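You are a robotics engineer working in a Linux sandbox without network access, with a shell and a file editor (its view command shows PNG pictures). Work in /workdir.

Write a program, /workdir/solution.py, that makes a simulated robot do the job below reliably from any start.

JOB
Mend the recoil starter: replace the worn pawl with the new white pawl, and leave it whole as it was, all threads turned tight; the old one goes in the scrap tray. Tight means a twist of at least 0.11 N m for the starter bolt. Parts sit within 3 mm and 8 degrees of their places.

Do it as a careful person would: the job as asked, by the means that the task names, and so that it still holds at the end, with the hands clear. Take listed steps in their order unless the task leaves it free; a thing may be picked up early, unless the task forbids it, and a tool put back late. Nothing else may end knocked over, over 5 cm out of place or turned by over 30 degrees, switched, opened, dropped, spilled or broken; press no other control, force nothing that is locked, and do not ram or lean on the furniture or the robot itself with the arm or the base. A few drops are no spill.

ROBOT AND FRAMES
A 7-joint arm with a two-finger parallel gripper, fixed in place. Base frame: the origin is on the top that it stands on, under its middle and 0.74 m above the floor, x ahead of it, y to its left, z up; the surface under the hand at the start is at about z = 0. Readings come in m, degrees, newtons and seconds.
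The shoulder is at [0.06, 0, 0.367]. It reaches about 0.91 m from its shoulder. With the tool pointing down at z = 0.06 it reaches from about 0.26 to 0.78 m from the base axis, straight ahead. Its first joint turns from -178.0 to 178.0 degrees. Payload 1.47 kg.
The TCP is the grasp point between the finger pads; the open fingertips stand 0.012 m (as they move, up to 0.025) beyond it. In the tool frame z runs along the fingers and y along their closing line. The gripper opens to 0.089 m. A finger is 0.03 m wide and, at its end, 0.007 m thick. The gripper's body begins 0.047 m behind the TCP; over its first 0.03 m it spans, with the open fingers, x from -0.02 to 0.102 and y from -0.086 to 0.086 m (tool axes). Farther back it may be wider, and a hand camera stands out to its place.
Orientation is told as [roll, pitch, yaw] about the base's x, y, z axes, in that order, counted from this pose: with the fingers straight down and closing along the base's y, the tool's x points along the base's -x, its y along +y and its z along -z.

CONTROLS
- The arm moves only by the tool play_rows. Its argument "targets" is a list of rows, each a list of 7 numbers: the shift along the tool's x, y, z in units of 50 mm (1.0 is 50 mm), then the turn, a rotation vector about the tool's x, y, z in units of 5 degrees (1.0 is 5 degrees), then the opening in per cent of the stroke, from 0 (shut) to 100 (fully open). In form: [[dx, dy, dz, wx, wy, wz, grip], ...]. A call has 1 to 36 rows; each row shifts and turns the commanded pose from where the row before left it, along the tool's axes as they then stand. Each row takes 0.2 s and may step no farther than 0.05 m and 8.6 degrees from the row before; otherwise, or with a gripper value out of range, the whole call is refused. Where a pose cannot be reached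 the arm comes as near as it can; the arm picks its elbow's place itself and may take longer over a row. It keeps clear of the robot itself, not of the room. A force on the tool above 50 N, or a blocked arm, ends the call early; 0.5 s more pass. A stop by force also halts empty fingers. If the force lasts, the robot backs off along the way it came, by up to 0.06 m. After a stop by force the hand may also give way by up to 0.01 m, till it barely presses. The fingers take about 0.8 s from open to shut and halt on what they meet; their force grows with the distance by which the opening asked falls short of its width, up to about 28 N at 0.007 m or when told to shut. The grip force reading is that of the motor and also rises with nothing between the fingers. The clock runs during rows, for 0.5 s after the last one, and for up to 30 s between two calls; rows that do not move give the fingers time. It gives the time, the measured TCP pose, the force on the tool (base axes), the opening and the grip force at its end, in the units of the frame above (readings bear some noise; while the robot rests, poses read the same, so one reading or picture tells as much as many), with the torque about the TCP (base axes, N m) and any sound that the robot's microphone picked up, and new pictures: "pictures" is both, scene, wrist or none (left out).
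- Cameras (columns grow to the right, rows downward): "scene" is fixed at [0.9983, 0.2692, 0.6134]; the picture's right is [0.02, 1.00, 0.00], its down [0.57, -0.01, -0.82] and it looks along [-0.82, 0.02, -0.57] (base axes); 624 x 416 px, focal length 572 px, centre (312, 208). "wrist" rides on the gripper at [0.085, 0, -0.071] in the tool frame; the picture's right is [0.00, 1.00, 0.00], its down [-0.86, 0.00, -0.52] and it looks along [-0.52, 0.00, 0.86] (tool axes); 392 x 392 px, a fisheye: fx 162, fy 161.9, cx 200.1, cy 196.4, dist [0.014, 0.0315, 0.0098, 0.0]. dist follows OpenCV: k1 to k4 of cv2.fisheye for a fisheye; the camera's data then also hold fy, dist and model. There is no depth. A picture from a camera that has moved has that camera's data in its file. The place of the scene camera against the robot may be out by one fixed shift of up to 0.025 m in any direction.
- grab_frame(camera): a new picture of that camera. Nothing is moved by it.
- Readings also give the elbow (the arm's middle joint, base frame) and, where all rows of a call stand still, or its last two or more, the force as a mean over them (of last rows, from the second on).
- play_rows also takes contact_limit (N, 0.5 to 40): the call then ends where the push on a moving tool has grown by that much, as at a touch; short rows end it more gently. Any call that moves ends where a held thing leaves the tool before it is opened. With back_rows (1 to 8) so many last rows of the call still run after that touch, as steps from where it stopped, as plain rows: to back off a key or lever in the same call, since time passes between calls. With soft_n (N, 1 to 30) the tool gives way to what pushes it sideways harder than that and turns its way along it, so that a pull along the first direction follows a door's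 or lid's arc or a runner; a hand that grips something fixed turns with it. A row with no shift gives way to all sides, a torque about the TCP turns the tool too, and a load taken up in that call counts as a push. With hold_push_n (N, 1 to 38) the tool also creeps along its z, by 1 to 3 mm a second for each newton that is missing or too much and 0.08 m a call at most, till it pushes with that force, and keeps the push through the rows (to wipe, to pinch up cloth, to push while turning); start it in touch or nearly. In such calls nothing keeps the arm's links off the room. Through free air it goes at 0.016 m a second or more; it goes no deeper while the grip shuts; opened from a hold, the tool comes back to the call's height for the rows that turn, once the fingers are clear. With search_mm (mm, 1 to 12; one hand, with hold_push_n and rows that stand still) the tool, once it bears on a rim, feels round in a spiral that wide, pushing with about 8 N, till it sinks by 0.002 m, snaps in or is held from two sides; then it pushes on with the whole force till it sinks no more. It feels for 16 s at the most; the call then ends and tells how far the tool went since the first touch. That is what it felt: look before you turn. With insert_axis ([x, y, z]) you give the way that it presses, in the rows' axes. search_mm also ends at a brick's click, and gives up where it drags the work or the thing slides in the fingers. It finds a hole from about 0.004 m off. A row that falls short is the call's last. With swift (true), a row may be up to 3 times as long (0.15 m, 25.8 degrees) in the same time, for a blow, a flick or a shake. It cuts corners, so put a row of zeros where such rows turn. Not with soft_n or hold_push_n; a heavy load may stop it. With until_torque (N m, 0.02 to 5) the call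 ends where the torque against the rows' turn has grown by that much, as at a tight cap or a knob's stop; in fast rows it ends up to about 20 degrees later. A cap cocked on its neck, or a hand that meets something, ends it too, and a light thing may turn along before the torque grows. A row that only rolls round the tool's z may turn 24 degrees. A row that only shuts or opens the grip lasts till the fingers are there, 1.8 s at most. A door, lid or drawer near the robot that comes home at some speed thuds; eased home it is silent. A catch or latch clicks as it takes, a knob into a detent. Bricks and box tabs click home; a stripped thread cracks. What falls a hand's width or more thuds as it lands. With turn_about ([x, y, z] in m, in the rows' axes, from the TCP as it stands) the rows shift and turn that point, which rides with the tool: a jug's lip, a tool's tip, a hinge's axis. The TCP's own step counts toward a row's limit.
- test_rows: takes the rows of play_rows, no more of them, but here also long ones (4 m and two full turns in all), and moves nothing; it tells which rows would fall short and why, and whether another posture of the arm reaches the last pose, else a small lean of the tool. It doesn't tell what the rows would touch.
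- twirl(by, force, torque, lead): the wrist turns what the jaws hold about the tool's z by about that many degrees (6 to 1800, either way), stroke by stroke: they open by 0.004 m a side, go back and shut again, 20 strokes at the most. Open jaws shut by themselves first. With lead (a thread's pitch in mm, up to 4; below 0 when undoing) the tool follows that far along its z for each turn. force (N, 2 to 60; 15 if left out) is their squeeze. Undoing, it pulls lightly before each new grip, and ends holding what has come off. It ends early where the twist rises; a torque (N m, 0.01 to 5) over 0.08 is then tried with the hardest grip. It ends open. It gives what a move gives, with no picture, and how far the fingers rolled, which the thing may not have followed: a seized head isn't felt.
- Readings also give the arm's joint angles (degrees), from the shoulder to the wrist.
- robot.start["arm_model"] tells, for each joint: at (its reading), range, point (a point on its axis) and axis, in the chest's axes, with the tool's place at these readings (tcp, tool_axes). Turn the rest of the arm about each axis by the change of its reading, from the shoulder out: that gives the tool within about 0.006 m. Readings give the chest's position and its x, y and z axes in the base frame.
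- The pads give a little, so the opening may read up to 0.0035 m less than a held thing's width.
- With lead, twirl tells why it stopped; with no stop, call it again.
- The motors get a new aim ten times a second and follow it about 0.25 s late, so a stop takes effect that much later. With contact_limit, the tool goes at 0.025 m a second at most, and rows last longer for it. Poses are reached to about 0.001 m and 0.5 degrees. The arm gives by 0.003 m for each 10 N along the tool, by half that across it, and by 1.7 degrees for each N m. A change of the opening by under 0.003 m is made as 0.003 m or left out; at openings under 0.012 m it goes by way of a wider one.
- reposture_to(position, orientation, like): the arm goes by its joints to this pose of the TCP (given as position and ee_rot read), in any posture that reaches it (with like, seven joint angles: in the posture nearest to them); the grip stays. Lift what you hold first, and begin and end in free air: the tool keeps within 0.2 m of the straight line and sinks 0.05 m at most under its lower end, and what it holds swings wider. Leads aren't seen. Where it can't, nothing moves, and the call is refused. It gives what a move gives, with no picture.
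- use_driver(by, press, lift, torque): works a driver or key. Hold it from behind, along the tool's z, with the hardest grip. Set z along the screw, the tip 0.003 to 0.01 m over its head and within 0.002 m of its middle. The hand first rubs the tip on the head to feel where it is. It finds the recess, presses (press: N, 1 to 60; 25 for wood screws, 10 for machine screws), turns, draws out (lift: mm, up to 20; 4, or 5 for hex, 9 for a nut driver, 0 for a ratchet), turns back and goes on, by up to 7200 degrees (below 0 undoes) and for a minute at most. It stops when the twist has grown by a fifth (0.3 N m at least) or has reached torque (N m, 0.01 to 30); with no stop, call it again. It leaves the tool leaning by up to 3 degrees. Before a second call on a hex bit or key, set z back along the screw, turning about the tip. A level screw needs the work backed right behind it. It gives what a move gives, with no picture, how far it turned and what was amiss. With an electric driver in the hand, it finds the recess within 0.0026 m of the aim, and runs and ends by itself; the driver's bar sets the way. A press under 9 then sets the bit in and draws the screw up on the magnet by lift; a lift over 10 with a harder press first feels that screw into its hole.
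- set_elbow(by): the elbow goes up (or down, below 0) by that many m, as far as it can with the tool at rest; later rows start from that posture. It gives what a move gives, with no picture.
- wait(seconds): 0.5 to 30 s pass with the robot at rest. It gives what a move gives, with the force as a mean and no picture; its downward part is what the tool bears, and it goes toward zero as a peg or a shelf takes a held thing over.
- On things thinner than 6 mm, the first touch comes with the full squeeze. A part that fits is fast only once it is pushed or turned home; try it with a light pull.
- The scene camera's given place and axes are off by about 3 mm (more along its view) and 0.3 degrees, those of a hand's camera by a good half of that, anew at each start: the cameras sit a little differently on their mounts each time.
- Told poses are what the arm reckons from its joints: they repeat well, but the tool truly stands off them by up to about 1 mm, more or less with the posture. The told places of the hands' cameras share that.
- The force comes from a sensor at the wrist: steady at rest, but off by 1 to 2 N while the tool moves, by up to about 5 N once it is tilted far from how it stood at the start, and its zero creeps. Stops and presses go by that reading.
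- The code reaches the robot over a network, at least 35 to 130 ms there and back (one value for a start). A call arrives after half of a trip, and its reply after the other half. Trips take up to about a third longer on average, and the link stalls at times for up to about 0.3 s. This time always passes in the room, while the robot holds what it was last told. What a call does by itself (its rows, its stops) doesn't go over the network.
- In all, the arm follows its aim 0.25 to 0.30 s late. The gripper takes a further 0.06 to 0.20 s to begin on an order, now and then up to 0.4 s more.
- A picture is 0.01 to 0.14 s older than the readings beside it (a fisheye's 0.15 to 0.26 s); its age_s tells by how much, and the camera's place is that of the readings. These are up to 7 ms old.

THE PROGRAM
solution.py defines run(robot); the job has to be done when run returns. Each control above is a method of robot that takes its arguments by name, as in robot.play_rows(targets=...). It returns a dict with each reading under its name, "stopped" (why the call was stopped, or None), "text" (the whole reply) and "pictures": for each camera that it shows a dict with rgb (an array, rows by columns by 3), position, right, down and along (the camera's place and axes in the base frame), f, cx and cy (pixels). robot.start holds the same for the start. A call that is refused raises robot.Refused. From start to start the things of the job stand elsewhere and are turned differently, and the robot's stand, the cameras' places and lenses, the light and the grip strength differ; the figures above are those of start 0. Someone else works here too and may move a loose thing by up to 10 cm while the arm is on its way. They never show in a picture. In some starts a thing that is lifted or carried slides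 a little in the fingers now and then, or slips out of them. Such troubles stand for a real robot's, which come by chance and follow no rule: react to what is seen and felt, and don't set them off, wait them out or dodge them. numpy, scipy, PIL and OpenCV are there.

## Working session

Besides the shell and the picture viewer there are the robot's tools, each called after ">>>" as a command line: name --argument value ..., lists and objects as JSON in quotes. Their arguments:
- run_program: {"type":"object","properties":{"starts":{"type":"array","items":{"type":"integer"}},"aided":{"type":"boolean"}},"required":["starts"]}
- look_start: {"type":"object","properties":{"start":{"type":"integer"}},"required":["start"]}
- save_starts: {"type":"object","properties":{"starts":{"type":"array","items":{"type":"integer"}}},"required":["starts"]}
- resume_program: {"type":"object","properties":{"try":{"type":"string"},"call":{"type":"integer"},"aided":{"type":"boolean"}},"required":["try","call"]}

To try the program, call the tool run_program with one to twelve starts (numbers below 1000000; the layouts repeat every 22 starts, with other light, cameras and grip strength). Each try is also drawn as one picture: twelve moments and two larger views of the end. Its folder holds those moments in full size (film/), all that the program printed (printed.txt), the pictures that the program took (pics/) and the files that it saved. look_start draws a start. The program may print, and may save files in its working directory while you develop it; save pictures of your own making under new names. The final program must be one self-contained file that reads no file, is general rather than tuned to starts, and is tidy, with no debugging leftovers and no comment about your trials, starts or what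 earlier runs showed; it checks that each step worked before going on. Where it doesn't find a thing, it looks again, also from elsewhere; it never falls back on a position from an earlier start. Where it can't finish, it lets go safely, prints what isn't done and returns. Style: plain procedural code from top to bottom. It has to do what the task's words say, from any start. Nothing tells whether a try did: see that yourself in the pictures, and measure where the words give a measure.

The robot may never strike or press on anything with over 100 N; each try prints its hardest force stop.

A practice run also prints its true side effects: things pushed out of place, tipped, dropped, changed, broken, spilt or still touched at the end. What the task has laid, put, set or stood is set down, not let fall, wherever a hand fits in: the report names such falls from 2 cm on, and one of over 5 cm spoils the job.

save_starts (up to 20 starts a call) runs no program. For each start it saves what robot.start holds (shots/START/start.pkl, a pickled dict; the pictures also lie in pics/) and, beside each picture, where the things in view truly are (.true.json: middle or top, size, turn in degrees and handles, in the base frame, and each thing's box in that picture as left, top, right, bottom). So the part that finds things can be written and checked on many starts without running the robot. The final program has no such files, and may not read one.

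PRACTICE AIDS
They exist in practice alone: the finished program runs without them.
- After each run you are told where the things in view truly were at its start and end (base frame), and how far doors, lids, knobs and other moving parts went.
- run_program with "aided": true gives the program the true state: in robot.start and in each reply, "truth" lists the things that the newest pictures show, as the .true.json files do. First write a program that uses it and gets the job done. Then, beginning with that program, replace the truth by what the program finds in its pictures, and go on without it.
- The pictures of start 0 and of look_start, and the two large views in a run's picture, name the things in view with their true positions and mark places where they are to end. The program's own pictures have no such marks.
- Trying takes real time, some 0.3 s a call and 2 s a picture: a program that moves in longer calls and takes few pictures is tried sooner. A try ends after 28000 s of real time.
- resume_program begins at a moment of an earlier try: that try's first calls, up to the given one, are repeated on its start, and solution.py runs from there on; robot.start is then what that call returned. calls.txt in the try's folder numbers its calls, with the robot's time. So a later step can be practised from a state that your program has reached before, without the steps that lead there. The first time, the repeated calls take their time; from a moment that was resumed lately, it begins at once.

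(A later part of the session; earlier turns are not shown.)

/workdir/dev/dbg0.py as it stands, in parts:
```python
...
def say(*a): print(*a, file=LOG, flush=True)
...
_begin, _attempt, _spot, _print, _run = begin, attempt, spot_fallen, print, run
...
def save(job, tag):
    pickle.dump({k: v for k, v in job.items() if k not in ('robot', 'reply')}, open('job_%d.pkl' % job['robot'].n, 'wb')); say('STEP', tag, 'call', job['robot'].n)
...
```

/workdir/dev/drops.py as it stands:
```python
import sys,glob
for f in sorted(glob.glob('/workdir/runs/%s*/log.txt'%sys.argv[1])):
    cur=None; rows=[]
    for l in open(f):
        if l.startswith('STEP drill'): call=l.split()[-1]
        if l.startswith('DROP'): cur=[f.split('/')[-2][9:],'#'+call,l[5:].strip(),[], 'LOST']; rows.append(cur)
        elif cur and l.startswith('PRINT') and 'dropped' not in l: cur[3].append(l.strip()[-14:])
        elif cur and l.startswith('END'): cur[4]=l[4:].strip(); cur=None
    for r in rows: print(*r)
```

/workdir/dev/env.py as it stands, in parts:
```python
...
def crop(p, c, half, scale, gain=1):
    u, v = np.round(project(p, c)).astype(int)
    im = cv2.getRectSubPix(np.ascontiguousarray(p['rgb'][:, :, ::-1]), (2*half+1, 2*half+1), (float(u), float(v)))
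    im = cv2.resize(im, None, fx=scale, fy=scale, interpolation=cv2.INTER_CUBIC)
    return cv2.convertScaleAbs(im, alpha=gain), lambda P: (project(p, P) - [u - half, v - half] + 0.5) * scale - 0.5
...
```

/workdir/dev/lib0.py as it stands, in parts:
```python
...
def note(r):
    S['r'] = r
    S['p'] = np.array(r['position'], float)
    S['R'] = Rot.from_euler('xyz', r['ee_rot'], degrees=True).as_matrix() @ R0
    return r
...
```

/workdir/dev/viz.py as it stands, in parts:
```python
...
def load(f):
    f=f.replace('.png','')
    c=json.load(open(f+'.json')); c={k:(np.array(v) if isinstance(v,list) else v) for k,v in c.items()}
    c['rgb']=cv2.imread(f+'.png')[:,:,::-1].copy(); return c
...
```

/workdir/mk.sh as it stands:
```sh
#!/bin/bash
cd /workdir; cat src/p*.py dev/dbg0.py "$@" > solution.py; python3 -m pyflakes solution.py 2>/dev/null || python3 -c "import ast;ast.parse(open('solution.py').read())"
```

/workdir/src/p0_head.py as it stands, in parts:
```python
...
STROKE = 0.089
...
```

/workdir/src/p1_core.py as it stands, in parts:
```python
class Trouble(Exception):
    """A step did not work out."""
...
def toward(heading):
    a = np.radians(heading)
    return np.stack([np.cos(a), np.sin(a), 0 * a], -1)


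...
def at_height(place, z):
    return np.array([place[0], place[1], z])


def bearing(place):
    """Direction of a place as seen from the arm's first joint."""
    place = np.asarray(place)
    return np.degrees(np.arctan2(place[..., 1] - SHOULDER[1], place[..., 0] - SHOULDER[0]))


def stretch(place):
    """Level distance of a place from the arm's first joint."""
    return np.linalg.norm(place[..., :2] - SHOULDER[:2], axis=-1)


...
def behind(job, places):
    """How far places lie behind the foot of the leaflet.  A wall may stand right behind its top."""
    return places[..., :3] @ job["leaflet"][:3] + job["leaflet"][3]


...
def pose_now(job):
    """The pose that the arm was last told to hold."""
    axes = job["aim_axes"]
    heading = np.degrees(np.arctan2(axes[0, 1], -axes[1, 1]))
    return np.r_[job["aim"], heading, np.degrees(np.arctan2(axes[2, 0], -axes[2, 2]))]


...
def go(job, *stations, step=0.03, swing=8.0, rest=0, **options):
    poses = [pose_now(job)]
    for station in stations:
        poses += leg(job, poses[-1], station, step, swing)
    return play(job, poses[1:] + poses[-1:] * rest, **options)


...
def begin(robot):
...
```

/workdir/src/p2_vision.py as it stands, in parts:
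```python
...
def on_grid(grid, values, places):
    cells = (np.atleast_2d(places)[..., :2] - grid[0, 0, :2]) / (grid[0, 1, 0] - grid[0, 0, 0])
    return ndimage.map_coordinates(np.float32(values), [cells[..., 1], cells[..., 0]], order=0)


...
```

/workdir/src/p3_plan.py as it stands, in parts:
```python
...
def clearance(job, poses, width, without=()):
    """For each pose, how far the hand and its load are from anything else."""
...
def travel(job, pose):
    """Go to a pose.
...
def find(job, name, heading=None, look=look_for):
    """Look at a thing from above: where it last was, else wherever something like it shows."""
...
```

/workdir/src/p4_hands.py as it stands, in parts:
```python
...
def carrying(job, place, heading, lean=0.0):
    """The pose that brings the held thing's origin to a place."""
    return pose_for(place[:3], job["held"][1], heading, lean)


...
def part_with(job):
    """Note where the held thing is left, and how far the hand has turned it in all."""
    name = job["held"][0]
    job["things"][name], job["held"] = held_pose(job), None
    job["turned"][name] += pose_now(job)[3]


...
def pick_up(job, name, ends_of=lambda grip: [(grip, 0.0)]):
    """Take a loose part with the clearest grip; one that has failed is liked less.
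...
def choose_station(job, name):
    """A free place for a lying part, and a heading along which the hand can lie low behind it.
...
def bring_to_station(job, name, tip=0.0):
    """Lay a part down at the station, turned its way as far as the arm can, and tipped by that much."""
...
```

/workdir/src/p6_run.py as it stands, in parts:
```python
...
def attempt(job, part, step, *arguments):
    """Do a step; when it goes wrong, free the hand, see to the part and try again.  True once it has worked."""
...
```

```bash
cd /workdir && grep -v "^    #" runs/089_start181/log.txt | cut -c1-150 | grep -v "T white pawl \[0.195" | head -60
```

```text
STEP drill call 358
PRINT Trying again: dropped
#358 free_hand
#360 gather pawl
#361 locate pawl
REPOSTURE [  4.  12.  64. 138. -17.  39.  13.] [ 66.   5.   2. 138.  -0.  37.   0.] None dev xy 8 z -15..0
#370 spot_fallen pawl . [0.2  0.41 0.1  0.   0.  ]
    T white pawl [0.099, 0.372, 0.011] -162.0 180 [0.0, 0.022]
   = spot_fallen ([  0.0988   0.3719   0.0067  20.1077 180.    ], 0.8460)
#376 spot_fallen pawl . [  0.0988   0.3719   0.0067  20.1077 180.    ]
    T white pawl [0.099, 0.372, 0.011] -162.0 180 [0.0, 0.022]
   = spot_fallen ([  0.0988   0.3717   0.0081  19.3092 180.    ], 0.7012)
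   = locate [  0.0988   0.3717   0.0081  19.3092 180.    ]
#376 hover starter <lambda>
   = hover [  0.2235   0.2508   0.     362.034    0.    ]
#378 find pawl
#381 recognise pawl . [  0.0988   0.3717   0.0081  19.3092 180.    ] 0.1400
   = recognise [  0.0988   0.3717   0.006   18.703  180.    ]
   = find [  0.0988   0.3717   0.006   18.703  180.    ]
#381 find pawl 18.7030
#384 recognise pawl . [  0.0988   0.3717   0.006   18.703  180.    ] 0.1400
   = recognise [  0.0984   0.3714   0.006   19.2715 180.    ]
   = find [  0.0984   0.3714   0.006   19.2715 180.    ]
#384 choose_station pawl
#387 take pawl [  0.0984   0.3714   0.006   19.2715 180.    ] [  0.1022   0.36     0.0417 199.2715 -15.    ] 0.0070
#387 come_down pawl [  0.1022   0.36     0.0417 199.2715 -15.    ]
#388 shut_on pawl [  0.0984   0.3714   0.006   19.2715 180.    ] 0.0070
#390 set_down [  0.144    0.4065   0.0419 392.1957 -15.    ]
#392 let_go
#394 find pawl -148.2285
#396 recognise pawl . [   0.1503    0.3968    0.006  -148.2285  179.9   ] 0.1400
   = recognise [  0.1493   0.397    0.006  211.7795 180.    ]
   = find [  0.1493   0.397    0.006  211.7795 180.    ]
#399 take pawl [  0.1493   0.397    0.006  211.7795 180.    ] [  0.1598   0.4035   0.0239 211.7795  65.    ] 0.0360
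#401 shut_on pawl [  0.1493   0.397    0.0061 211.7795 180.    ] 0.0360
#403 set_down [  0.1399   0.3897   0.0276 212.1957   0.    ]
#405 let_go
#407 find pawl -147.8939
#409 recognise pawl . [   0.1503    0.3963    0.0083 -147.8939  115.2002] 0.1400
   = recognise [  0.1477   0.3951   0.006  210.4969  90.    ]
   = find [  0.1477   0.3951   0.006  210.4969  90.    ]
#412 take pawl [  0.1477   0.3951   0.006  210.4969  90.    ] [  0.1635   0.4044   0.0239 210.4969  65.    ] 0.0360
#414 shut_on pawl [  0.1477   0.3951   0.0059 210.4969  90.    ] 0.0360
#417 hover starter <lambda>
    H pawl [ 0.253   0.264   0.0827  2.1576 -0.    ] [([0.195, 0.238, 0.032], -178.0, 0), ([0.254, 0.264, 0.078], -7.0, 3)]
   = hover [  0.2237   0.2511   0.0002 362.0392   0.    ]
#420 fit_in [  0.2718   0.2648   0.0661 362.0392 -25.    ] 0.0062
#422 let_go 0.0400 0.0080
#424 see_seated pawl
#426 hover starter <lambda>
   = hover [  0.2234   0.2504   0.0003 362.0439   0.    ]
   = see_seated [  0.2529   0.2627   0.0377 350.9212   0.    ]
#428 swing_home pawl [  0.2529   0.2627   0.0377 350.9212   0.    ]
#431 come_down pawl [ 0.2547  0.2761  0.0601 82.4212  0.    ]
#436 see_seated pawl
#438 hover starter <lambda>
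   = hover [  0.2237   0.2509  -0.0001 361.9724   0.    ]
   = see_seated [  0.2521   0.2636   0.0373 364.2255   0.    ]
    T recoil starter [0.232, 0.251, 0.031] 2.0 0 [0.0, 0.061]
    T white pawl [0.251, 0.264, 0.032] 4.0 0 [0.022, 0.043]
```

```bash
cd /workdir && grep "^    #" runs/089_start181/log.txt | grep -v "\] $" | sed 's/err.*F /F /' | cut -c1-220; wc -l runs/089_start181/calls.txt; grep -iv "play_rows$\|grab_frame$" runs/089_start181/calls.txt | head -20; diff <(head -358 runs/089_start181/calls.txt) <(head -358 runs/084_start181/calls.txt) | head -8
```

```text
    #392 play[3] 815.4 [0.1442, 0.4074, 0.0419] [ 32.2 -15. ] F [0.2, 0.5, 0.0] M 0.01 w 0.0068 q [82, 32, -7, 128, 24, 35, 22] stopped in row 16: the force on the tool changed by as much as was ask
    #400 play[3] 839.2 [0.1598, 0.404, 0.0235] [-148.2   65. ] F [0.2, -0.2, 0.2] M -0.03 w 0.048 q [42, 73, 26, 75, 4, 93, -149] stopped in row 27: the force on the tool changed by as much as was ask
    #405 play[3] 850.1 [0.1403, 0.3899, 0.0279] [-147.8    0. ] F [1.0, 0.3, 0.2] M 0.0 w 0.036 q [65, 29, 9, 141, -22, 11, -117] stopped in row 15: the force on the tool changed by as much as was ask
    #413 play[3] 868.8 [0.1642, 0.4042, 0.0233] [-149.5   65. ] F [0.3, -0.2, 0.1] M -0.05 w 0.0476 q [43, 72, 24, 75, 7, 93, -151] stopped in row 27: the force on the tool changed by as much as was ask
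    #422 play[3] 890.5 [0.2728, 0.2647, 0.0603] [  2. -25.] F [0.4, 0.4, -0.1] M 0.01 w 0.0352 q [60, 25, -16, 137, 34, 44, 12] stopped in row 9: the force on the tool changed by as much as was aske
440 runs/089_start181/calls.txt
36 63.0 s set_elbow
123 258.1 s reposture_to
124 259.4 s reposture_to
171 357.6 s set_elbow
363 746.8 s set_elbow
364 748.8 s reposture_to
260,358c260,358
< 260 557.5 s play_rows
< 261 560.6 s play_rows
< 262 562.0 s play_rows
< 263 565.7 s play_rows
< 264 565.8 s grab_frame
< 265 566.6 s play_rows
< 266 566.7 s grab_frame
```

```bash
cd /workdir && sed -n '/^def shape_of/,/^def silhouette/p' src/p2*.py | head -40; cat > dev/e25.py <<'EOF'


# pawl dropped against the housing
def where(job):
    for cam in ('wrist', 'scene'):
        for t in job['robot'].grab_frame(camera=cam).get('truth') or []:
            r = np.linalg.norm(t.get('centre', [9, 9])[:2] - job['things']['starter'][:2])
            if t['name'] == 'white pawl' and not (r < .04 and t['centre'][2] < .036): return r, t['centre'][2], t['tilt']
    return 9, 9, 9
def _run(robot):
    job = begin(robot); rng = job['robot'].rng
    attempt(job, None, survey); find(job, 'pawl'); choose_station(job, 'pawl')
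    things, out = job['things'], []
    for k in range(8):
        calls = [0]
        def drill(job):
            calls[0] += 1
            if calls[0] == 1:
                find(job, 'pawl'); pick_up(job, 'pawl')
                for _ in range(200):
                    r, d, v = rng.uniform(.095, .115), toward(rng.uniform(0, 360)), rng.uniform(.03, .045)
                    p = carrying(job, at_height(things['starter'], .05) + d * (r + 1.7 * v), bearing(things['starter']) + rng.uniform(-110, 110))
                    if .24 < stretch(p) < .66 and behind(job, p) < -.05 and on_grid(job['grid'], job['inland'], p)[0] > .04 and clearance(job, p, .05)[0] > .008: break
                travel(job, p)
                step, g0, g1 = -d * v @ job['axes'] / .05, 100 * job['opening'] / STROKE, 100 * (job['width'] + .012) / STROKE
                job['robot'].play_rows(targets=[[*step, 0, 0, 0, g0], [*step, 0, 0, 0, g1], [0, 0, -.4, 0, 0, 0, g1]])
                note(job, job['robot'].wait(seconds=3)); job['aim'] = job['place']; part_with(job); job['opening'] = g1 * STROKE / 100
                go(job, np.r_[job['aim'][:2], .17, pose_now(job)[3:]])
                say('DROP r %.3f ->' % r, '%.3f z %.3f tilt %d' % where(job))
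                things['pawl'] = things['pawl'] + np.r_[.08 * toward(rng.uniform(0, 360)), 0, 0]
                raise Trouble('dropped')
            find(job, 'pawl'); job['stations'] = []; choose_station(job, 'pawl'); bring_to_station(job, 'pawl')
        n0 = NP[0]; ok = attempt(job, 'pawl', drill); job['tried'] = []
        say('END', ok, NP[0] - n0 - 1); out.append(NP[0] - n0 - 1)
        if not ok: break
    _print(out)
NP = [0]
def print(*a, **k):
    if k: return _print(*a, **k)
    say('PRINT', *a); NP[0] += 1
    if 'not to be seen' in a[0]:
        NP.append(0)
        if len(NP) > 3: raise KeyError('lost')
EOF
./mk.sh dev/e25.py && ./ck | tail -1
```

```text
def shape_of(name):
    """The convex pieces and the holes that make up what is seen of a thing."""
    if name == "starter":
        lugs = [LUG_CIRCLE * toward(angle) for angle in LUG_ANGLES]
        ears = [np.vstack([disc(LUG_RADIUS, RIM_TOP, at=k * lug) for k in (0.8, 1)]) for lug in lugs]
        holes = [disc(RIM_INNER, RIM_TOP)] + [disc(LUG_HOLE, RIM_TOP, at=lug) for lug in lugs]
        return [disc(RIM_OUTER, RIM_TOP)] + ears, holes
    if "pawl" in name:
        faces = (-PAWL_THICK / 2, PAWL_THICK / 2)
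        body = [disc(PAWL_WIDTH / 2, *faces, at=PEG_END), slab(PAWL_CORNERS, *faces)]
        peg = [disc(PEG_RADIUS, 0, PEG_END[2] + 0.002, at=PEG_END), disc(0.002, PEG_END[2], at=PEG_END)]
        return [np.vstack(body), np.vstack(peg)], []
    return {"tray": ([np.vstack([disc(0.01, 0.004, 0.03, at=corner) for corner in box(0.06, 0.04, 0)])], []),
            "block": ([box(0.026, 0.032, 0, BLOCK_TOP)], [disc(0.004, BLOCK_TOP, at=BLOCK_HOLE)]),
            "washer": ([disc(WASHER_WIDTH / 2, 0, WASHER_THICK)], []),
            "plate": ([disc(PLATE_RADIUS, 0.001, 0.003)], []),
            "bolt": ([disc(0.0077, 0, BOLT_HEAD), disc(BOLT_FLANGE / 2, 0, 0.002),
                      disc(BOLT_THICK / 2, 0, -BOLT_SHANK)], [])}[name]


def thing_axes(pose):
    return turn("ZY", [pose[3], -pose[4]])


def placed(pose, points):
    return pose[:3] + np.asarray(points) @ thing_axes(pose).T


def upright(pose):
    return abs(wrap(pose[4])) < 40


def silhouette(picture, name, pose):
smoke ok
```

>>> run_program --starts '[2645,2641,2654,2656,2647,2651]' --aided true

```text
start 2645: the program ran to its end; ended at 1081 s after 533 calls; force stops 0; side effects: st housing is still touched; picture: runs/090_start2645/film.png
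truly, at the start (base frame, m): recoil starter middle [0.232, 0.251, 0.031], turned 1.0 degrees; white pawl middle [0.371, 0.406, 0.011], turned -60.0 degrees; guide plate middle [0.224, 0.251, 0.051], turned 1.0 degrees; brake washer middle [0.224, 0.251, 0.059], turned 1.0 degrees; starter bolt middle [0.224, 0.251, 0.057], turned 1.0 degrees; scrap top [0.437, 0.547, 0.004], turned 35.0 degrees; starter leaflet middle [0.123, 0.612, 0.133], turned 35.0 degrees; pawl block middle [0.493, 0.416, 0.008], turned 35.0 degrees; scrap tray middle [0.437, 0.547, 0.015], turned 35.0 degrees
truly, at the end (base frame, m): recoil starter middle [0.232, 0.251, 0.031], turned 1.0 degrees; white pawl middle [0.242, 0.341, 0.005], turned -44.0 degrees; guide plate middle [0.224, 0.251, 0.051], turned 1.0 degrees; brake washer middle [0.224, 0.251, 0.059], turned 1.0 degrees; starter bolt middle [0.224, 0.251, 0.057], turned 1.0 degrees; scrap top [0.437, 0.547, 0.004], turned 35.0 degrees; pawl block middle [0.493, 0.416, 0.008], turned 35.0 degrees; starter leaflet middle [0.123, 0.612, 0.133], turned 35.0 degrees; scrap tray middle [0.437, 0.547, 0.015], turned 35.0 degrees
[0, 0, 0, 13]

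start 2641: the program ran to its end; ended at 1431 s after 617 calls; force stops 0; side effects: none; picture: runs/090_start2641/film.png
truly, at the start (base frame, m): recoil starter middle [0.483, 0.21, 0.031], turned 112.0 degrees; white pawl middle [0.283, 0.196, 0.011], turned 94.0 degrees; guide plate middle [0.486, 0.203, 0.051], turned 112.0 degrees; brake washer middle [0.486, 0.203, 0.059], turned 112.0 degrees; starter bolt middle [0.486, 0.203, 0.057], turned 112.0 degrees; worn pawl middle [0.464, 0.225, 0.032], turned 112.0 degrees; scrap top [0.211, 0.287, 0.004], turned -28.0 degrees; scrap tray middle [0.211, 0.287, 0.015], turned -28.0 degrees; pawl block middle [0.079, 0.278, 0.008], turned 177.0 degrees; starter leaflet middle [0.471, -0.056, 0.133], turned 175.0 degrees
truly, at the end (base frame, m): recoil starter middle [0.483, 0.21, 0.031], turned 112.0 degrees; white pawl middle [0.508, 0.18, 0.032], turned -68.0 degrees; white pawl middle [0.549, 0.255, 0.011], turned -129.0 degrees; guide plate middle [0.486, 0.203, 0.051], turned 112.0 degrees; brake washer middle [0.486, 0.203, 0.059], turned 112.0 degrees; starter bolt middle [0.486, 0.203, 0.057], turned 112.0 degrees; worn pawl middle [0.464, 0.225, 0.032], turned 112.0 degrees; scrap top [0.211, 0.287, 0.004], turned -28.0 degrees; length of timber middle [0.765, -0.053, 0.019], turned -96.0 degrees; starter leaflet middle [0.471, -0.056, 0.133], turned 175.0 degrees; pleated filter middle [1.077, 0.093, 0.014], turned 174.0 degrees; masking tape middle [0.994, -0.193, 0.013], turned 177.0 degrees
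CRASH KeyError('lost')

start 2654: the program ran to its end; ended at 1124 s after 517 calls; force stops 0; side effects: none; picture: runs/090_start2654/film.png
truly, at the start (base frame, m): recoil starter middle [0.313, 0.152, 0.031], turned 84.0 degrees; white pawl middle [0.32, 0.114, 0.032], turned -96.0 degrees; white pawl middle [0.473, 0.03, 0.011], turned -176.0 degrees; guide plate middle [0.312, 0.144, 0.051], turned 84.0 degrees; brake washer middle [0.312, 0.144, 0.059], turned 84.0 degrees; starter bolt middle [0.312, 0.144, 0.057], turned 84.0 degrees; worn pawl middle [0.303, 0.174, 0.032], turned 84.0 degrees; scrap top [0.625, 0.277, 0.004], turned 8.0 degrees; starter leaflet middle [0.317, 0.483, 0.133], turned 10.0 degrees; scrap tray middle [0.625, 0.277, 0.015], turned 8.0 degrees; pawl block middle [0.615, 0.134, 0.008], turned 8.0 degrees
truly, at the end (base frame, m): recoil starter middle [0.315, 0.157, 0.031], turned 84.0 degrees; white pawl middle [0.508, 0.102, 0.006], turned -153.0 degrees; guide plate middle [0.314, 0.149, 0.051], turned 84.0 degrees; worn pawl middle [0.305, 0.179, 0.032], turned 84.0 degrees; scrap top [0.625, 0.277, 0.004], turned 8.0 degrees; pawl block middle [0.615, 0.134, 0.008], turned 8.0 degrees; scrap tray middle [0.625, 0.277, 0.015], turned 8.0 degrees; starter leaflet middle [0.317, 0.483, 0.133], turned 10.0 degrees
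[0, 0, 2, 0, 0, 2, 0, 0]

start 2656: the program ran to its end; ended at 1366 s after 645 calls; force stops 0; side effects: none; picture: runs/090_start2656/film.png
truly, at the start (base frame, m): recoil starter middle [0.253, -0.161, 0.031], turned -80.0 degrees; white pawl middle [0.41, -0.34, 0.011], turned 152.0 degrees; guide plate middle [0.252, -0.153, 0.051], turned -80.0 degrees; brake washer middle [0.252, -0.153, 0.059], turned -80.0 degrees; starter bolt middle [0.252, -0.153, 0.057], turned -80.0 degrees; worn pawl middle [0.268, -0.179, 0.032], turned -80.0 degrees; scrap top [0.592, -0.328, 0.004], turned -45.0 degrees; pawl block middle [0.472, -0.407, 0.008], turned -45.0 degrees; scrap tray middle [0.592, -0.328, 0.015], turned -45.0 degrees
truly, at the end (base frame, m): recoil starter middle [0.251, -0.159, 0.031], turned -79.0 degrees; white pawl middle [0.374, -0.3, 0.005], turned -28.0 degrees; guide plate middle [0.25, -0.151, 0.051], turned -79.0 degrees; brake washer middle [0.25, -0.151, 0.059], turned -79.0 degrees; starter bolt middle [0.25, -0.151, 0.057], turned -79.0 degrees; worn pawl middle [0.266, -0.177, 0.032], turned -79.0 degrees; scrap top [0.592, -0.328, 0.004], turned -45.0 degrees; pawl block middle [0.472, -0.407, 0.008], turned -45.0 degrees; scrap tray middle [0.592, -0.328, 0.015], turned -45.0 degrees; starter leaflet middle [0.545, 0.039, 0.133], turned -53.0 degrees
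[1, 0, 4, 0, 0, 0, 0, 1]

start 2647: the program ran to its end; ended at 1169 s after 538 calls; force stops 0; side effects: none; picture: runs/090_start2647/film.png
truly, at the start (base frame, m): recoil starter middle [0.377, 0.257, 0.031], turned 35.0 degrees; white pawl middle [0.354, 0.226, 0.032], turned -145.0 degrees; white pawl middle [0.576, 0.325, 0.011], turned 83.0 degrees; guide plate middle [0.371, 0.252, 0.051], turned 35.0 degrees; brake washer middle [0.371, 0.252, 0.059], turned 35.0 degrees; starter bolt middle [0.371, 0.252, 0.057], turned 35.0 degrees; scrap top [0.497, 0.511, 0.004], turned 31.0 degrees
truly, at the end (base frame, m): recoil starter middle [0.378, 0.257, 0.031], turned 35.0 degrees; white pawl middle [0.355, 0.226, 0.032], turned -145.0 degrees; white pawl middle [0.172, 0.389, 0.006], turned -76.0 degrees; guide plate middle [0.371, 0.252, 0.051], turned 35.0 degrees; brake washer middle [0.371, 0.252, 0.059], turned 35.0 degrees; starter bolt middle [0.371, 0.252, 0.057], turned 35.0 degrees; scrap top [0.497, 0.511, 0.004], turned 31.0 degrees; starter leaflet middle [0.038, 0.533, 0.133], turned 23.0 degrees; scrap tray middle [0.497, 0.511, 0.015], turned 31.0 degrees; pawl block middle [0.543, 0.375, 0.008], turned 31.0 degrees; length of timber middle [-0.213, 0.278, 0.019], turned 118.0 degrees
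[0, 1, 2, 0, 0, 0, 2, 0]

start 2651: the program ran to its end; ended at 1403 s after 682 calls; force stops 0; side effects: none; picture: runs/090_start2651/film.png
truly, at the start (base frame, m): recoil starter middle [0.367, 0.055, 0.031], turned -20.0 degrees; white pawl middle [0.328, 0.057, 0.032], turned 160.0 degrees; white pawl middle [0.739, 0.06, 0.011], turned -110.0 degrees; guide plate middle [0.359, 0.058, 0.051], turned -20.0 degrees; brake washer middle [0.359, 0.058, 0.059], turned -20.0 degrees; starter bolt middle [0.359, 0.058, 0.057], turned -20.0 degrees; worn pawl middle [0.391, 0.06, 0.032], turned -20.0 degrees; scrap top [0.691, 0.17, 0.004], turned -1.0 degrees; starter leaflet middle [0.471, 0.413, 0.133], turned 0.0 degrees; scrap tray middle [0.691, 0.17, 0.015], turned -1.0 degrees
truly, at the end (base frame, m): recoil starter middle [0.374, 0.051, 0.031], turned -31.0 degrees; white pawl middle [0.419, 0.23, 0.005], turned 78.0 degrees; guide plate middle [0.367, 0.055, 0.051], turned -31.0 degrees; brake washer middle [0.367, 0.055, 0.059], turned -31.0 degrees; starter bolt middle [0.367, 0.055, 0.057], turned -31.0 degrees; worn pawl middle [0.398, 0.05, 0.032], turned -31.0 degrees; scrap top [0.691, 0.17, 0.004], turned -1.0 degrees; starter leaflet middle [0.471, 0.413, 0.133], turned 0.0 degrees; scrap tray middle [0.691, 0.17, 0.015], turned -1.0 degrees; pawl block middle [0.659, 0.03, 0.008], turned -1.0 degrees
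[1, 6, 0, 0, 1, 0, 2, 0]
```

```bash
cd /workdir && python3 dev/drops.py 090
```

```text
2641 #29 r 0.098 -> 0.107 z 0.006 tilt 90 ['eside the pawl', 'eside the pawl', 'in the fingers'] True 3
2641 #162 r 0.099 -> 0.115 z 0.038 tilt 180 [] True 0
2641 #216 r 0.107 -> 0.104 z 0.011 tilt 180 [] True 0
2641 #262 r 0.108 -> 0.143 z 0.006 tilt 90 [] True 0
2641 #309 r 0.114 -> 0.083 z 0.011 tilt 180 ['not to be seen', 'not to be seen', 'not to be seen'] LOST
2645 #72 r 0.104 -> 0.130 z 0.006 tilt 90 [] True 0
2645 #120 r 0.114 -> 0.116 z 0.006 tilt 90 [] True 0
2645 #167 r 0.098 -> 0.096 z 0.005 tilt 90 ['eside the pawl', 'eside the pawl', 'eside the pawl', 'eside the pawl', 'eside the pawl', 'eside the pawl', 'eside the pawl', 'eside the pawl', 'eside the pawl', 'eside the pawl', 'eside the pawl', 'eside the pawl', 'eside the pawl'] False 13
2647 #31 r 0.109 -> 0.145 z 0.006 tilt 90 [] True 0
2647 #72 r 0.105 -> 0.100 z 0.006 tilt 90 ['om the fingers'] True 1
2647 #144 r 0.109 -> 0.169 z 0.006 tilt 90 ['eside the pawl', 'eside the pawl'] True 2
2647 #245 r 0.111 -> 0.112 z 0.006 tilt 90 [] True 0
2647 #292 r 0.107 -> 0.132 z 0.006 tilt 90 [] True 0
2647 #338 r 0.112 -> 0.109 z 0.005 tilt 90 [] True 0
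2647 #387 r 0.102 -> 0.112 z 0.005 tilt 90 ['eside the pawl', 'eside the pawl'] True 2
2647 #490 r 0.113 -> 0.152 z 0.006 tilt 90 [] True 0
2651 #30 r 0.101 -> 0.147 z 0.005 tilt 90 ['in the fingers'] True 1
2651 #114 r 0.098 -> 0.089 z 0.006 tilt 90 ['eside the pawl', 'eside the pawl', 'eside the pawl', 'eside the pawl', 'eside the pawl', 'eside the pawl'] True 6
2651 #327 r 0.110 -> 0.116 z 0.005 tilt 90 [] True 0
2651 #377 r 0.110 -> 0.109 z 0.011 tilt 180 [] True 0
2651 #424 r 0.113 -> 0.100 z 0.005 tilt 90 ['om the fingers'] True 1
2651 #498 r 0.114 -> 0.158 z 0.005 tilt 90 [] True 0
2651 #545 r 0.095 -> 0.112 z 0.005 tilt 90 ['eside the pawl', 'eside the pawl'] True 2
2654 #30 r 0.104 -> 0.148 z 0.005 tilt 90 [] True 0
2654 #73 r 0.098 -> 0.124 z 0.006 tilt 90 [] True 0
2654 #121 r 0.111 -> 0.114 z 0.006 tilt 90 ['eside the pawl', 'eside the pawl'] True 2
2654 #225 r 0.095 -> 0.103 z 0.033 tilt 90 [] True 0
2654 #280 r 0.110 -> 0.146 z 0.005 tilt 90 [] True 0
2654 #321 r 0.100 -> 0.149 z 0.006 tilt 90 ['in the fingers', 'om the fingers'] True 2
2654 #423 r 0.106 -> 0.106 z 0.006 tilt 90 [] True 0
2654 #470 r 0.113 -> 0.182 z 0.006 tilt 90 [] True 0
2656 #31 r 0.110 -> 0.112 z 0.005 tilt 90 ['eside the pawl'] True 1
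2656 #105 r 0.096 -> 0.110 z 0.011 tilt 180 [] True 0
2656 #151 r 0.109 -> 0.088 z 0.005 tilt 90 ['eside the pawl', 'eside the pawl', 'eside the pawl', 'eside the pawl'] True 4
2656 #386 r 0.114 -> 0.113 z 0.006 tilt 90 [] True 0
2656 #434 r 0.097 -> 0.104 z 0.011 tilt 180 [] True 0
2656 #481 r 0.098 -> 0.108 z 0.005 tilt 90 [] True 0
2656 #522 r 0.109 -> 0.137 z 0.011 tilt 180 [] True 0
2656 #568 r 0.113 -> 0.113 z 0.005 tilt 90 ['om the fingers'] True 1
```

```bash
cd /workdir; awk '/STEP drill call 167/,0' runs/090_start2645/log.txt | awk '/DROP/,0' | grep -v "T white\|^    #.*\] $" | sed 's/err.*F /F /; s/ M .*q \[/ q[/' | cut -c1-170 | head -36; echo ....; awk '/STEP drill call 309/,0' runs/090_start2641/log.txt | awk '/DROP/,0' | grep "spot_fallen" | cut -c1-110 | head -16
```

```text
DROP r 0.098 -> 0.096 z 0.005 tilt 90
PRINT Trying again: dropped
#181 free_hand
#182 gather pawl
#183 locate pawl
#189 spot_fallen pawl . [  0.1456   0.3047   0.0697 147.4602  90.1005]
   = spot_fallen ([  0.2431   0.3479   0.004   47.2474 270.    ], 0.4165)
#195 spot_fallen pawl . [  0.2431   0.3479   0.004   47.2474 270.    ]
   = spot_fallen ([  0.2424   0.3474   0.0064  45.0085 270.    ], 0.6682)
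   = locate [  0.2424   0.3474   0.0064  45.0085 270.    ]
#195 hover starter <lambda>
   = hover [  0.2241   0.2505   0.0015 361.6561   0.    ]
#197 find pawl
#200 recognise pawl . [  0.2424   0.3474   0.0064  45.0085 270.    ] 0.1400
   = recognise [  0.2427   0.3477   0.006   46.4144 270.    ]
   = find [  0.2427   0.3477   0.006   46.4144 270.    ]
#200 find pawl
#203 recognise pawl . [  0.2427   0.3477   0.006   46.4144 270.    ] 0.1400
   = recognise [  0.2426   0.3477   0.006   46.3841 270.    ]
   = find [  0.2426   0.3477   0.006   46.3841 270.    ]
#203 choose_station pawl
#206 take pawl [  0.2426   0.3477   0.006   46.3841 270.    ] [  0.2361   0.3539   0.0251 316.3841   0.    ] 0.0120
    #207 play[3] 418.2 [0.2358, 0.354, 0.0552] [-43.6   0. ] F [0.2, -0.4, 0.9] q[66, 23, -2, 143, 4, 14, 105] stopped in row 5: the force on the tool changed by as much 
PRINT Trying again: the fingers do not come down beside the pawl
#207 free_hand
#208 gather pawl
#209 locate pawl
#215 spot_fallen pawl . [  0.2426   0.3477   0.006   46.3841 270.    ]
   = spot_fallen ([  0.2425   0.3471   0.006   44.8919 270.    ], 0.6548)
   = locate [  0.2425   0.3471   0.006   44.8919 270.    ]
#215 hover starter <lambda>
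   = hover [  0.2236   0.2505   0.0017 361.4304   0.    ]
#217 find pawl
#220 recognise pawl . [  0.2425   0.3471   0.006   44.8919 270.    ] 0.1400
   = recognise [  0.243    0.3481   0.006   46.5708 270.    ]
   = find [  0.243    0.3481   0.006   46.5708 270.    ]
....
#331 spot_fallen pawl . [ 0.6337  0.2949  0.0702 42.5662 89.8997]
   = spot_fallen ([  0.5482   0.2564   0.0078  50.4062 180.    ], 0.6610)
#337 spot_fallen pawl . [  0.5482   0.2564   0.0078  50.4062 180.    ]
   = spot_fallen ([ 0.4713  0.187   0.0401 79.8842 90.    ], 0.2716)
#343 spot_fallen pawl . [  0.4844   0.2034   0.0001 111.7905   0.    ]
   = spot_fallen ([  0.4833   0.2041   0.0591 139.8432 270.    ], 0.2730)
#349 spot_fallen pawl . [  0.2092   0.2877   0.     151.9787   0.    ]
   = spot_fallen ([ 0.1542  0.2731  0.004  61.6277  0.    ], 0.3474)
#355 spot_fallen pawl . [0.7937 0.2949 0.0702]
   = spot_fallen ([  0.6848   0.2918   0.064  263.5513   0.    ], 0.0289)
#365 spot_fallen pawl . [0.4737 0.2949 0.0702]
   = spot_fallen ([  0.4904   0.2023   0.0527  46.8408 270.    ], 0.2921)
#371 spot_fallen pawl . [0.5537 0.1563 0.0702]
   = spot_fallen ([  0.4821   0.2074   0.0554 302.5496 270.    ], 0.2825)
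#377 spot_fallen pawl . [0.7137 0.1563 0.0702]
   = spot_fallen ([  0.5448   0.2483   0.008  292.9066   0.    ], 0.2246)
```

```bash
cd /workdir && python3 - <<'EOF'
import glob,re,numpy as np
for f in sorted(glob.glob('runs/090*/log.txt')):
    L=open(f).read().split('\n'); st=None
    for i,l in enumerate(L):
        if l.startswith('   = hover'): st=np.array(re.findall(r'\[(.*?)\]',l)[0].split(),float)
        if re.match(r'#\d+ take pawl',l) and any('do not come down' in x for x in L[i:i+6]):
            p,g=[np.array(x.split(),float) for x in re.findall(r'\[(.*?)\]',l)]
            s=[x for x in L[i:i+5] if 'stopped' in x]
            pos=np.array(eval(re.findall(r'(\[[^\]]*,[^\]]*\])',s[0])[0])) if s else g[:3]*np.nan
            d=p[:2]-st[:2]; a=np.degrees(np.arctan2(d[1],d[0]))
            print(f[14:18],l.split()[0],'r %.3f at %4.0f z %.3f roll %3d | w %s lean %3d facing-in %4.0f stop %4.1f mm up'%(np.hypot(*d),(a-st[3]+180)%360-180,p[2],p[4],l.split()[-1],g[4],(g[3]-a)%360-180,1000*(pos[2]-g[2])))
EOF
```

```text
2641 #71 r 0.104 at -143 z 0.006 roll  90 | w 0.0120 lean   0 facing-in  -18 stop 29.8 mm up
2641 #90 r 0.104 at -144 z 0.006 roll  90 | w 0.0120 lean   0 facing-in  162 stop 29.8 mm up
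2645 #206 r 0.099 at   78 z 0.006 roll 270 | w 0.0120 lean   0 facing-in   57 stop 30.1 mm up
2645 #225 r 0.099 at   77 z 0.006 roll 270 | w 0.0120 lean   0 facing-in   58 stop 29.8 mm up
2645 #258 r 0.099 at   77 z 0.006 roll 270 | w 0.0360 lean -15 facing-in  148 stop 28.6 mm up
2645 #278 r 0.098 at   78 z 0.006 roll 270 | w 0.0360 lean -28 facing-in  147 stop 28.8 mm up
2645 #312 r 0.097 at   77 z 0.006 roll 270 | w 0.0360 lean -28 facing-in  148 stop 28.6 mm up
2645 #332 r 0.097 at   77 z 0.006 roll 270 | w 0.0120 lean   0 facing-in   58 stop 29.7 mm up
2645 #365 r 0.098 at   77 z 0.006 roll 270 | w 0.0360 lean   0 facing-in  148 stop 28.6 mm up
2645 #385 r 0.098 at   77 z 0.006 roll 270 | w 0.0120 lean   0 facing-in   58 stop 29.7 mm up
2645 #419 r 0.098 at   77 z 0.006 roll 270 | w 0.0360 lean  40 facing-in  148 stop 28.9 mm up
2645 #441 r 0.098 at   77 z 0.006 roll 270 | w 0.0360 lean -28 facing-in  148 stop 28.5 mm up
2645 #475 r 0.096 at   76 z 0.006 roll 270 | w 0.0360 lean  40 facing-in  149 stop 29.1 mm up
2645 #498 r 0.096 at   76 z 0.006 roll 270 | w 0.0360 lean   0 facing-in  149 stop 28.6 mm up
2645 #532 r 0.096 at   76 z 0.006 roll 270 | w 0.0360 lean   0 facing-in  149 stop 28.4 mm up
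2647 #183 r 0.165 at    3 z 0.006 roll  90 | w 0.0360 lean   0 facing-in  125 stop 14.6 mm up
2647 #203 r 0.165 at    3 z 0.006 roll  90 | w 0.0360 lean   0 facing-in  125 stop 14.5 mm up
2647 #426 r 0.109 at  150 z 0.006 roll 270 | w 0.0120 lean   0 facing-in   22 stop 29.8 mm up
2647 #446 r 0.109 at  150 z 0.006 roll 270 | w 0.0360 lean -15 facing-in  113 stop 27.0 mm up
2651 #160 r 0.094 at   81 z 0.006 roll  90 | w 0.0360 lean   0 facing-in -179 stop 28.3 mm up
2651 #179 r 0.094 at   81 z 0.006 roll  90 | w 0.0360 lean   0 facing-in -179 stop 28.2 mm up
2651 #213 r 0.095 at   81 z 0.006 roll  90 | w 0.0360 lean   0 facing-in -179 stop 28.4 mm up
2651 #232 r 0.095 at   81 z 0.006 roll  90 | w 0.0360 lean   0 facing-in -178 stop 28.2 mm up
2651 #265 r 0.094 at   81 z 0.006 roll  90 | w 0.0360 lean  40 facing-in    1 stop 23.7 mm up
2651 #284 r 0.094 at   81 z 0.006 roll  90 | w 0.0360 lean   0 facing-in -179 stop 27.5 mm up
2651 #583 r 0.109 at  126 z 0.006 roll 270 | w 0.0360 lean -28 facing-in  121 stop 25.3 mm up
2651 #602 r 0.109 at  126 z 0.006 roll 270 | w 0.0120 lean   0 facing-in -149 stop 29.8 mm up
2654 #160 r 0.117 at -168 z 0.006 roll  90 | w 0.0360 lean -28 facing-in -101 stop 17.8 mm up
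2654 #181 r 0.117 at -168 z 0.006 roll  90 | w 0.0360 lean   0 facing-in -101 stop 16.1 mm up
2656 #71 r 0.112 at   31 z 0.006 roll 270 | w 0.0120 lean   0 facing-in -167 stop 26.9 mm up
2656 #223 r 0.089 at   33 z 0.006 roll 270 | w 0.0360 lean -15 facing-in   87 stop 24.6 mm up
2656 #258 r 0.089 at   33 z 0.006 roll 270 | w 0.0360 lean  40 facing-in  -93 stop 25.0 mm up
2656 #326 r 0.089 at   33 z 0.006 roll 270 | w 0.0360 lean -28 facing-in  -93 stop 24.7 mm up
2656 #345 r 0.090 at   33 z 0.006 roll 270 | w 0.0360 lean -15 facing-in  -92 stop 24.4 mm up
```

```bash
cd /workdir && python3 - <<'EOF'
import glob,re,numpy as np
# every draw_clear in the drill: where the fingers stopped, how far the pawl came along
for f in sorted(glob.glob('runs/090*/log.txt')):
    L=open(f).read().split('\n'); st=None
    vec=lambda l:np.array(re.findall(r'\[(.*?)\]',l)[0].split(),float)
    for i,l in enumerate(L):
        if l.startswith('   = hover'): st=vec(l)
        if l.startswith('   = locate') and 'set_opening' in L[i+1] and any('bear_down' in x for x in L[i:i+10]):
            p=vec(l); k=next(j for j in range(i,i+10) if 'bear_down' in L[j]); q=vec(next(x for x in L[k:] if x.startswith('   = locate')))
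            get=lambda s:np.array(eval(re.findall(r'(\[[^\]]*,[^\]]*\])',s)[0]))
            a=get(L[k-1]); hl=np.array(re.findall(r'\] \[(.*?)\] err',L[k-1])[0].split(),float); e=next(x for x in L[k:] if 'play[8]' in x); b=get(e)
            ang=np.degrees(np.arctan2(*(p-st)[1::-1])); w=lambda x:(x+180)%360-180
            print(f[14:18],L[k].split()[0],'r %.3f z %.4f lean %d facing %d way %d drawn %.0f mm %s pawl moved %.0f mm'%(np.hypot(*(p-st)[:2]),a[2],hl[1],w(hl[0]-ang),w(np.degrees(np.arctan2(*(b-a)[1::-1]))-ang),1000*np.hypot(*(b-a)[:2]),'STOP' if 'stopped' in e else '',1000*np.hypot(*(q-p)[:2])),re.findall(r'F (\[.*?\])',L[k+1]))
EOF
python3 - <<'EOF'
import pickle,numpy as np,sys
from PIL import Image, ImageDraw
G={}; exec(''.join(open('/workdir/src/'+f).read() for f in sorted(__import__('os').listdir('/workdir/src')) if f.startswith('p')),G)
im=Image.new('RGB',(240*3,240*2))
for r,n in enumerate((331,337)):
    name,middle,pics,truth,job=pickle.load(open('/workdir/runs/090_start2641/fall_%d.pkl'%n,'rb'))
    pose=np.array([0.5482,0.2564,0.0078,50.4,180])
    print(n,[p['position'][:2].tolist() for p in pics],G['fit_shape'](pics,'pawl',pose,range(4))[1],[np.round(m[0],2) for z in (0,.015) for m in G['marks'](pics,'pawl',middle,.13,z+.006) if np.linalg.norm(m[1][:2]-pose[:2])<.02])
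    for c,p in enumerate(pics):
        u,v=G['project'](p,pose[:3]).astype(int); im.paste(Image.fromarray(p['rgb']).crop((u-60,v-60,u+60,v+60)).resize((240,240)),(240*c,240*r))
im.save('/tmp/a.png')
EOF
```

```text
2641 #103 r 0.104 z 0.0364 lean 0 facing 3 way -9 drawn 39 mm  pawl moved 39 mm ['[-1.0, 0.3, 2.5]']
2645 #238 r 0.099 z 0.0361 lean 0 facing -1 way 35 drawn 6 mm STOP pawl moved 0 mm ['[0.3, -0.6, 2.8]']
2645 #291 r 0.098 z 0.0361 lean 0 facing -1 way 28 drawn 3 mm STOP pawl moved 0 mm ['[0.0, -0.8, 2.6]']
2645 #345 r 0.097 z 0.0361 lean 0 facing -1 way 23 drawn 6 mm STOP pawl moved 0 mm ['[0.8, -0.8, 3.0]']
2645 #398 r 0.097 z 0.0360 lean 0 facing -1 way 22 drawn 39 mm  pawl moved 1 mm ['[0.8, -0.2, -0.3]']
2645 #454 r 0.096 z 0.0360 lean 0 facing -1 way 19 drawn 3 mm STOP pawl moved 1 mm ['[0.4, -0.9, 2.9]']
2645 #511 r 0.095 z 0.0359 lean 0 facing 0 way 41 drawn 4 mm STOP pawl moved 1 mm ['[0.5, -1.1, 2.7]']
2647 #216 r 0.165 z 0.0364 lean 0 facing 75 way 102 drawn 40 mm  pawl moved 41 mm ['[0.9, -0.1, 2.9]']
2647 #461 r 0.109 z 0.0361 lean 0 facing -90 way -21 drawn 4 mm STOP pawl moved 8 mm ['[1.2, 0.9, 2.6]']
2651 #192 r 0.093 z 0.0380 lean -20 facing -68 way 0 drawn 39 mm  pawl moved 1 mm ['[-0.7, -0.1, 2.7]']
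2651 #245 r 0.095 z 0.0461 lean 0 facing -84 way 8 drawn 1 mm STOP pawl moved 1 mm ['[-0.8, 0.0, 2.7]']
2651 #297 r 0.094 z 0.0378 lean -20 facing -69 way -1 drawn 39 mm  pawl moved 0 mm ['[0.5, 1.0, 2.5]']
2651 #616 r 0.109 z 0.0364 lean 0 facing -6 way -14 drawn 39 mm  pawl moved 39 mm ['[-0.2, 0.3, 2.9]']
2654 #195 r 0.117 z 0.0364 lean 0 facing 30 way 42 drawn 40 mm  pawl moved 39 mm ['[0.3, -0.7, 3.2]']
2656 #271 r 0.089 z 0.0432 lean -20 facing -83 way 5 drawn 40 mm  pawl moved 0 mm ['[1.8, -2.7, 2.1]']
2656 #358 r 0.090 z 0.0365 lean 0 facing 81 way 27 drawn 39 mm  pawl moved 40 mm ['[0.4, -0.6, 3.4]']
331 [[0.5908, 0.2801], [0.6676, 0.2665], [0.6404, 0.3398]] 0.6601226247838495 [np.float64(0.17), np.float64(0.12)]
337 [[0.5763, 0.2605], [0.6424, 0.2992], [0.5756, 0.3381]] 0.5761839582507616 [np.float64(0.27), np.float64(0.19)]
```

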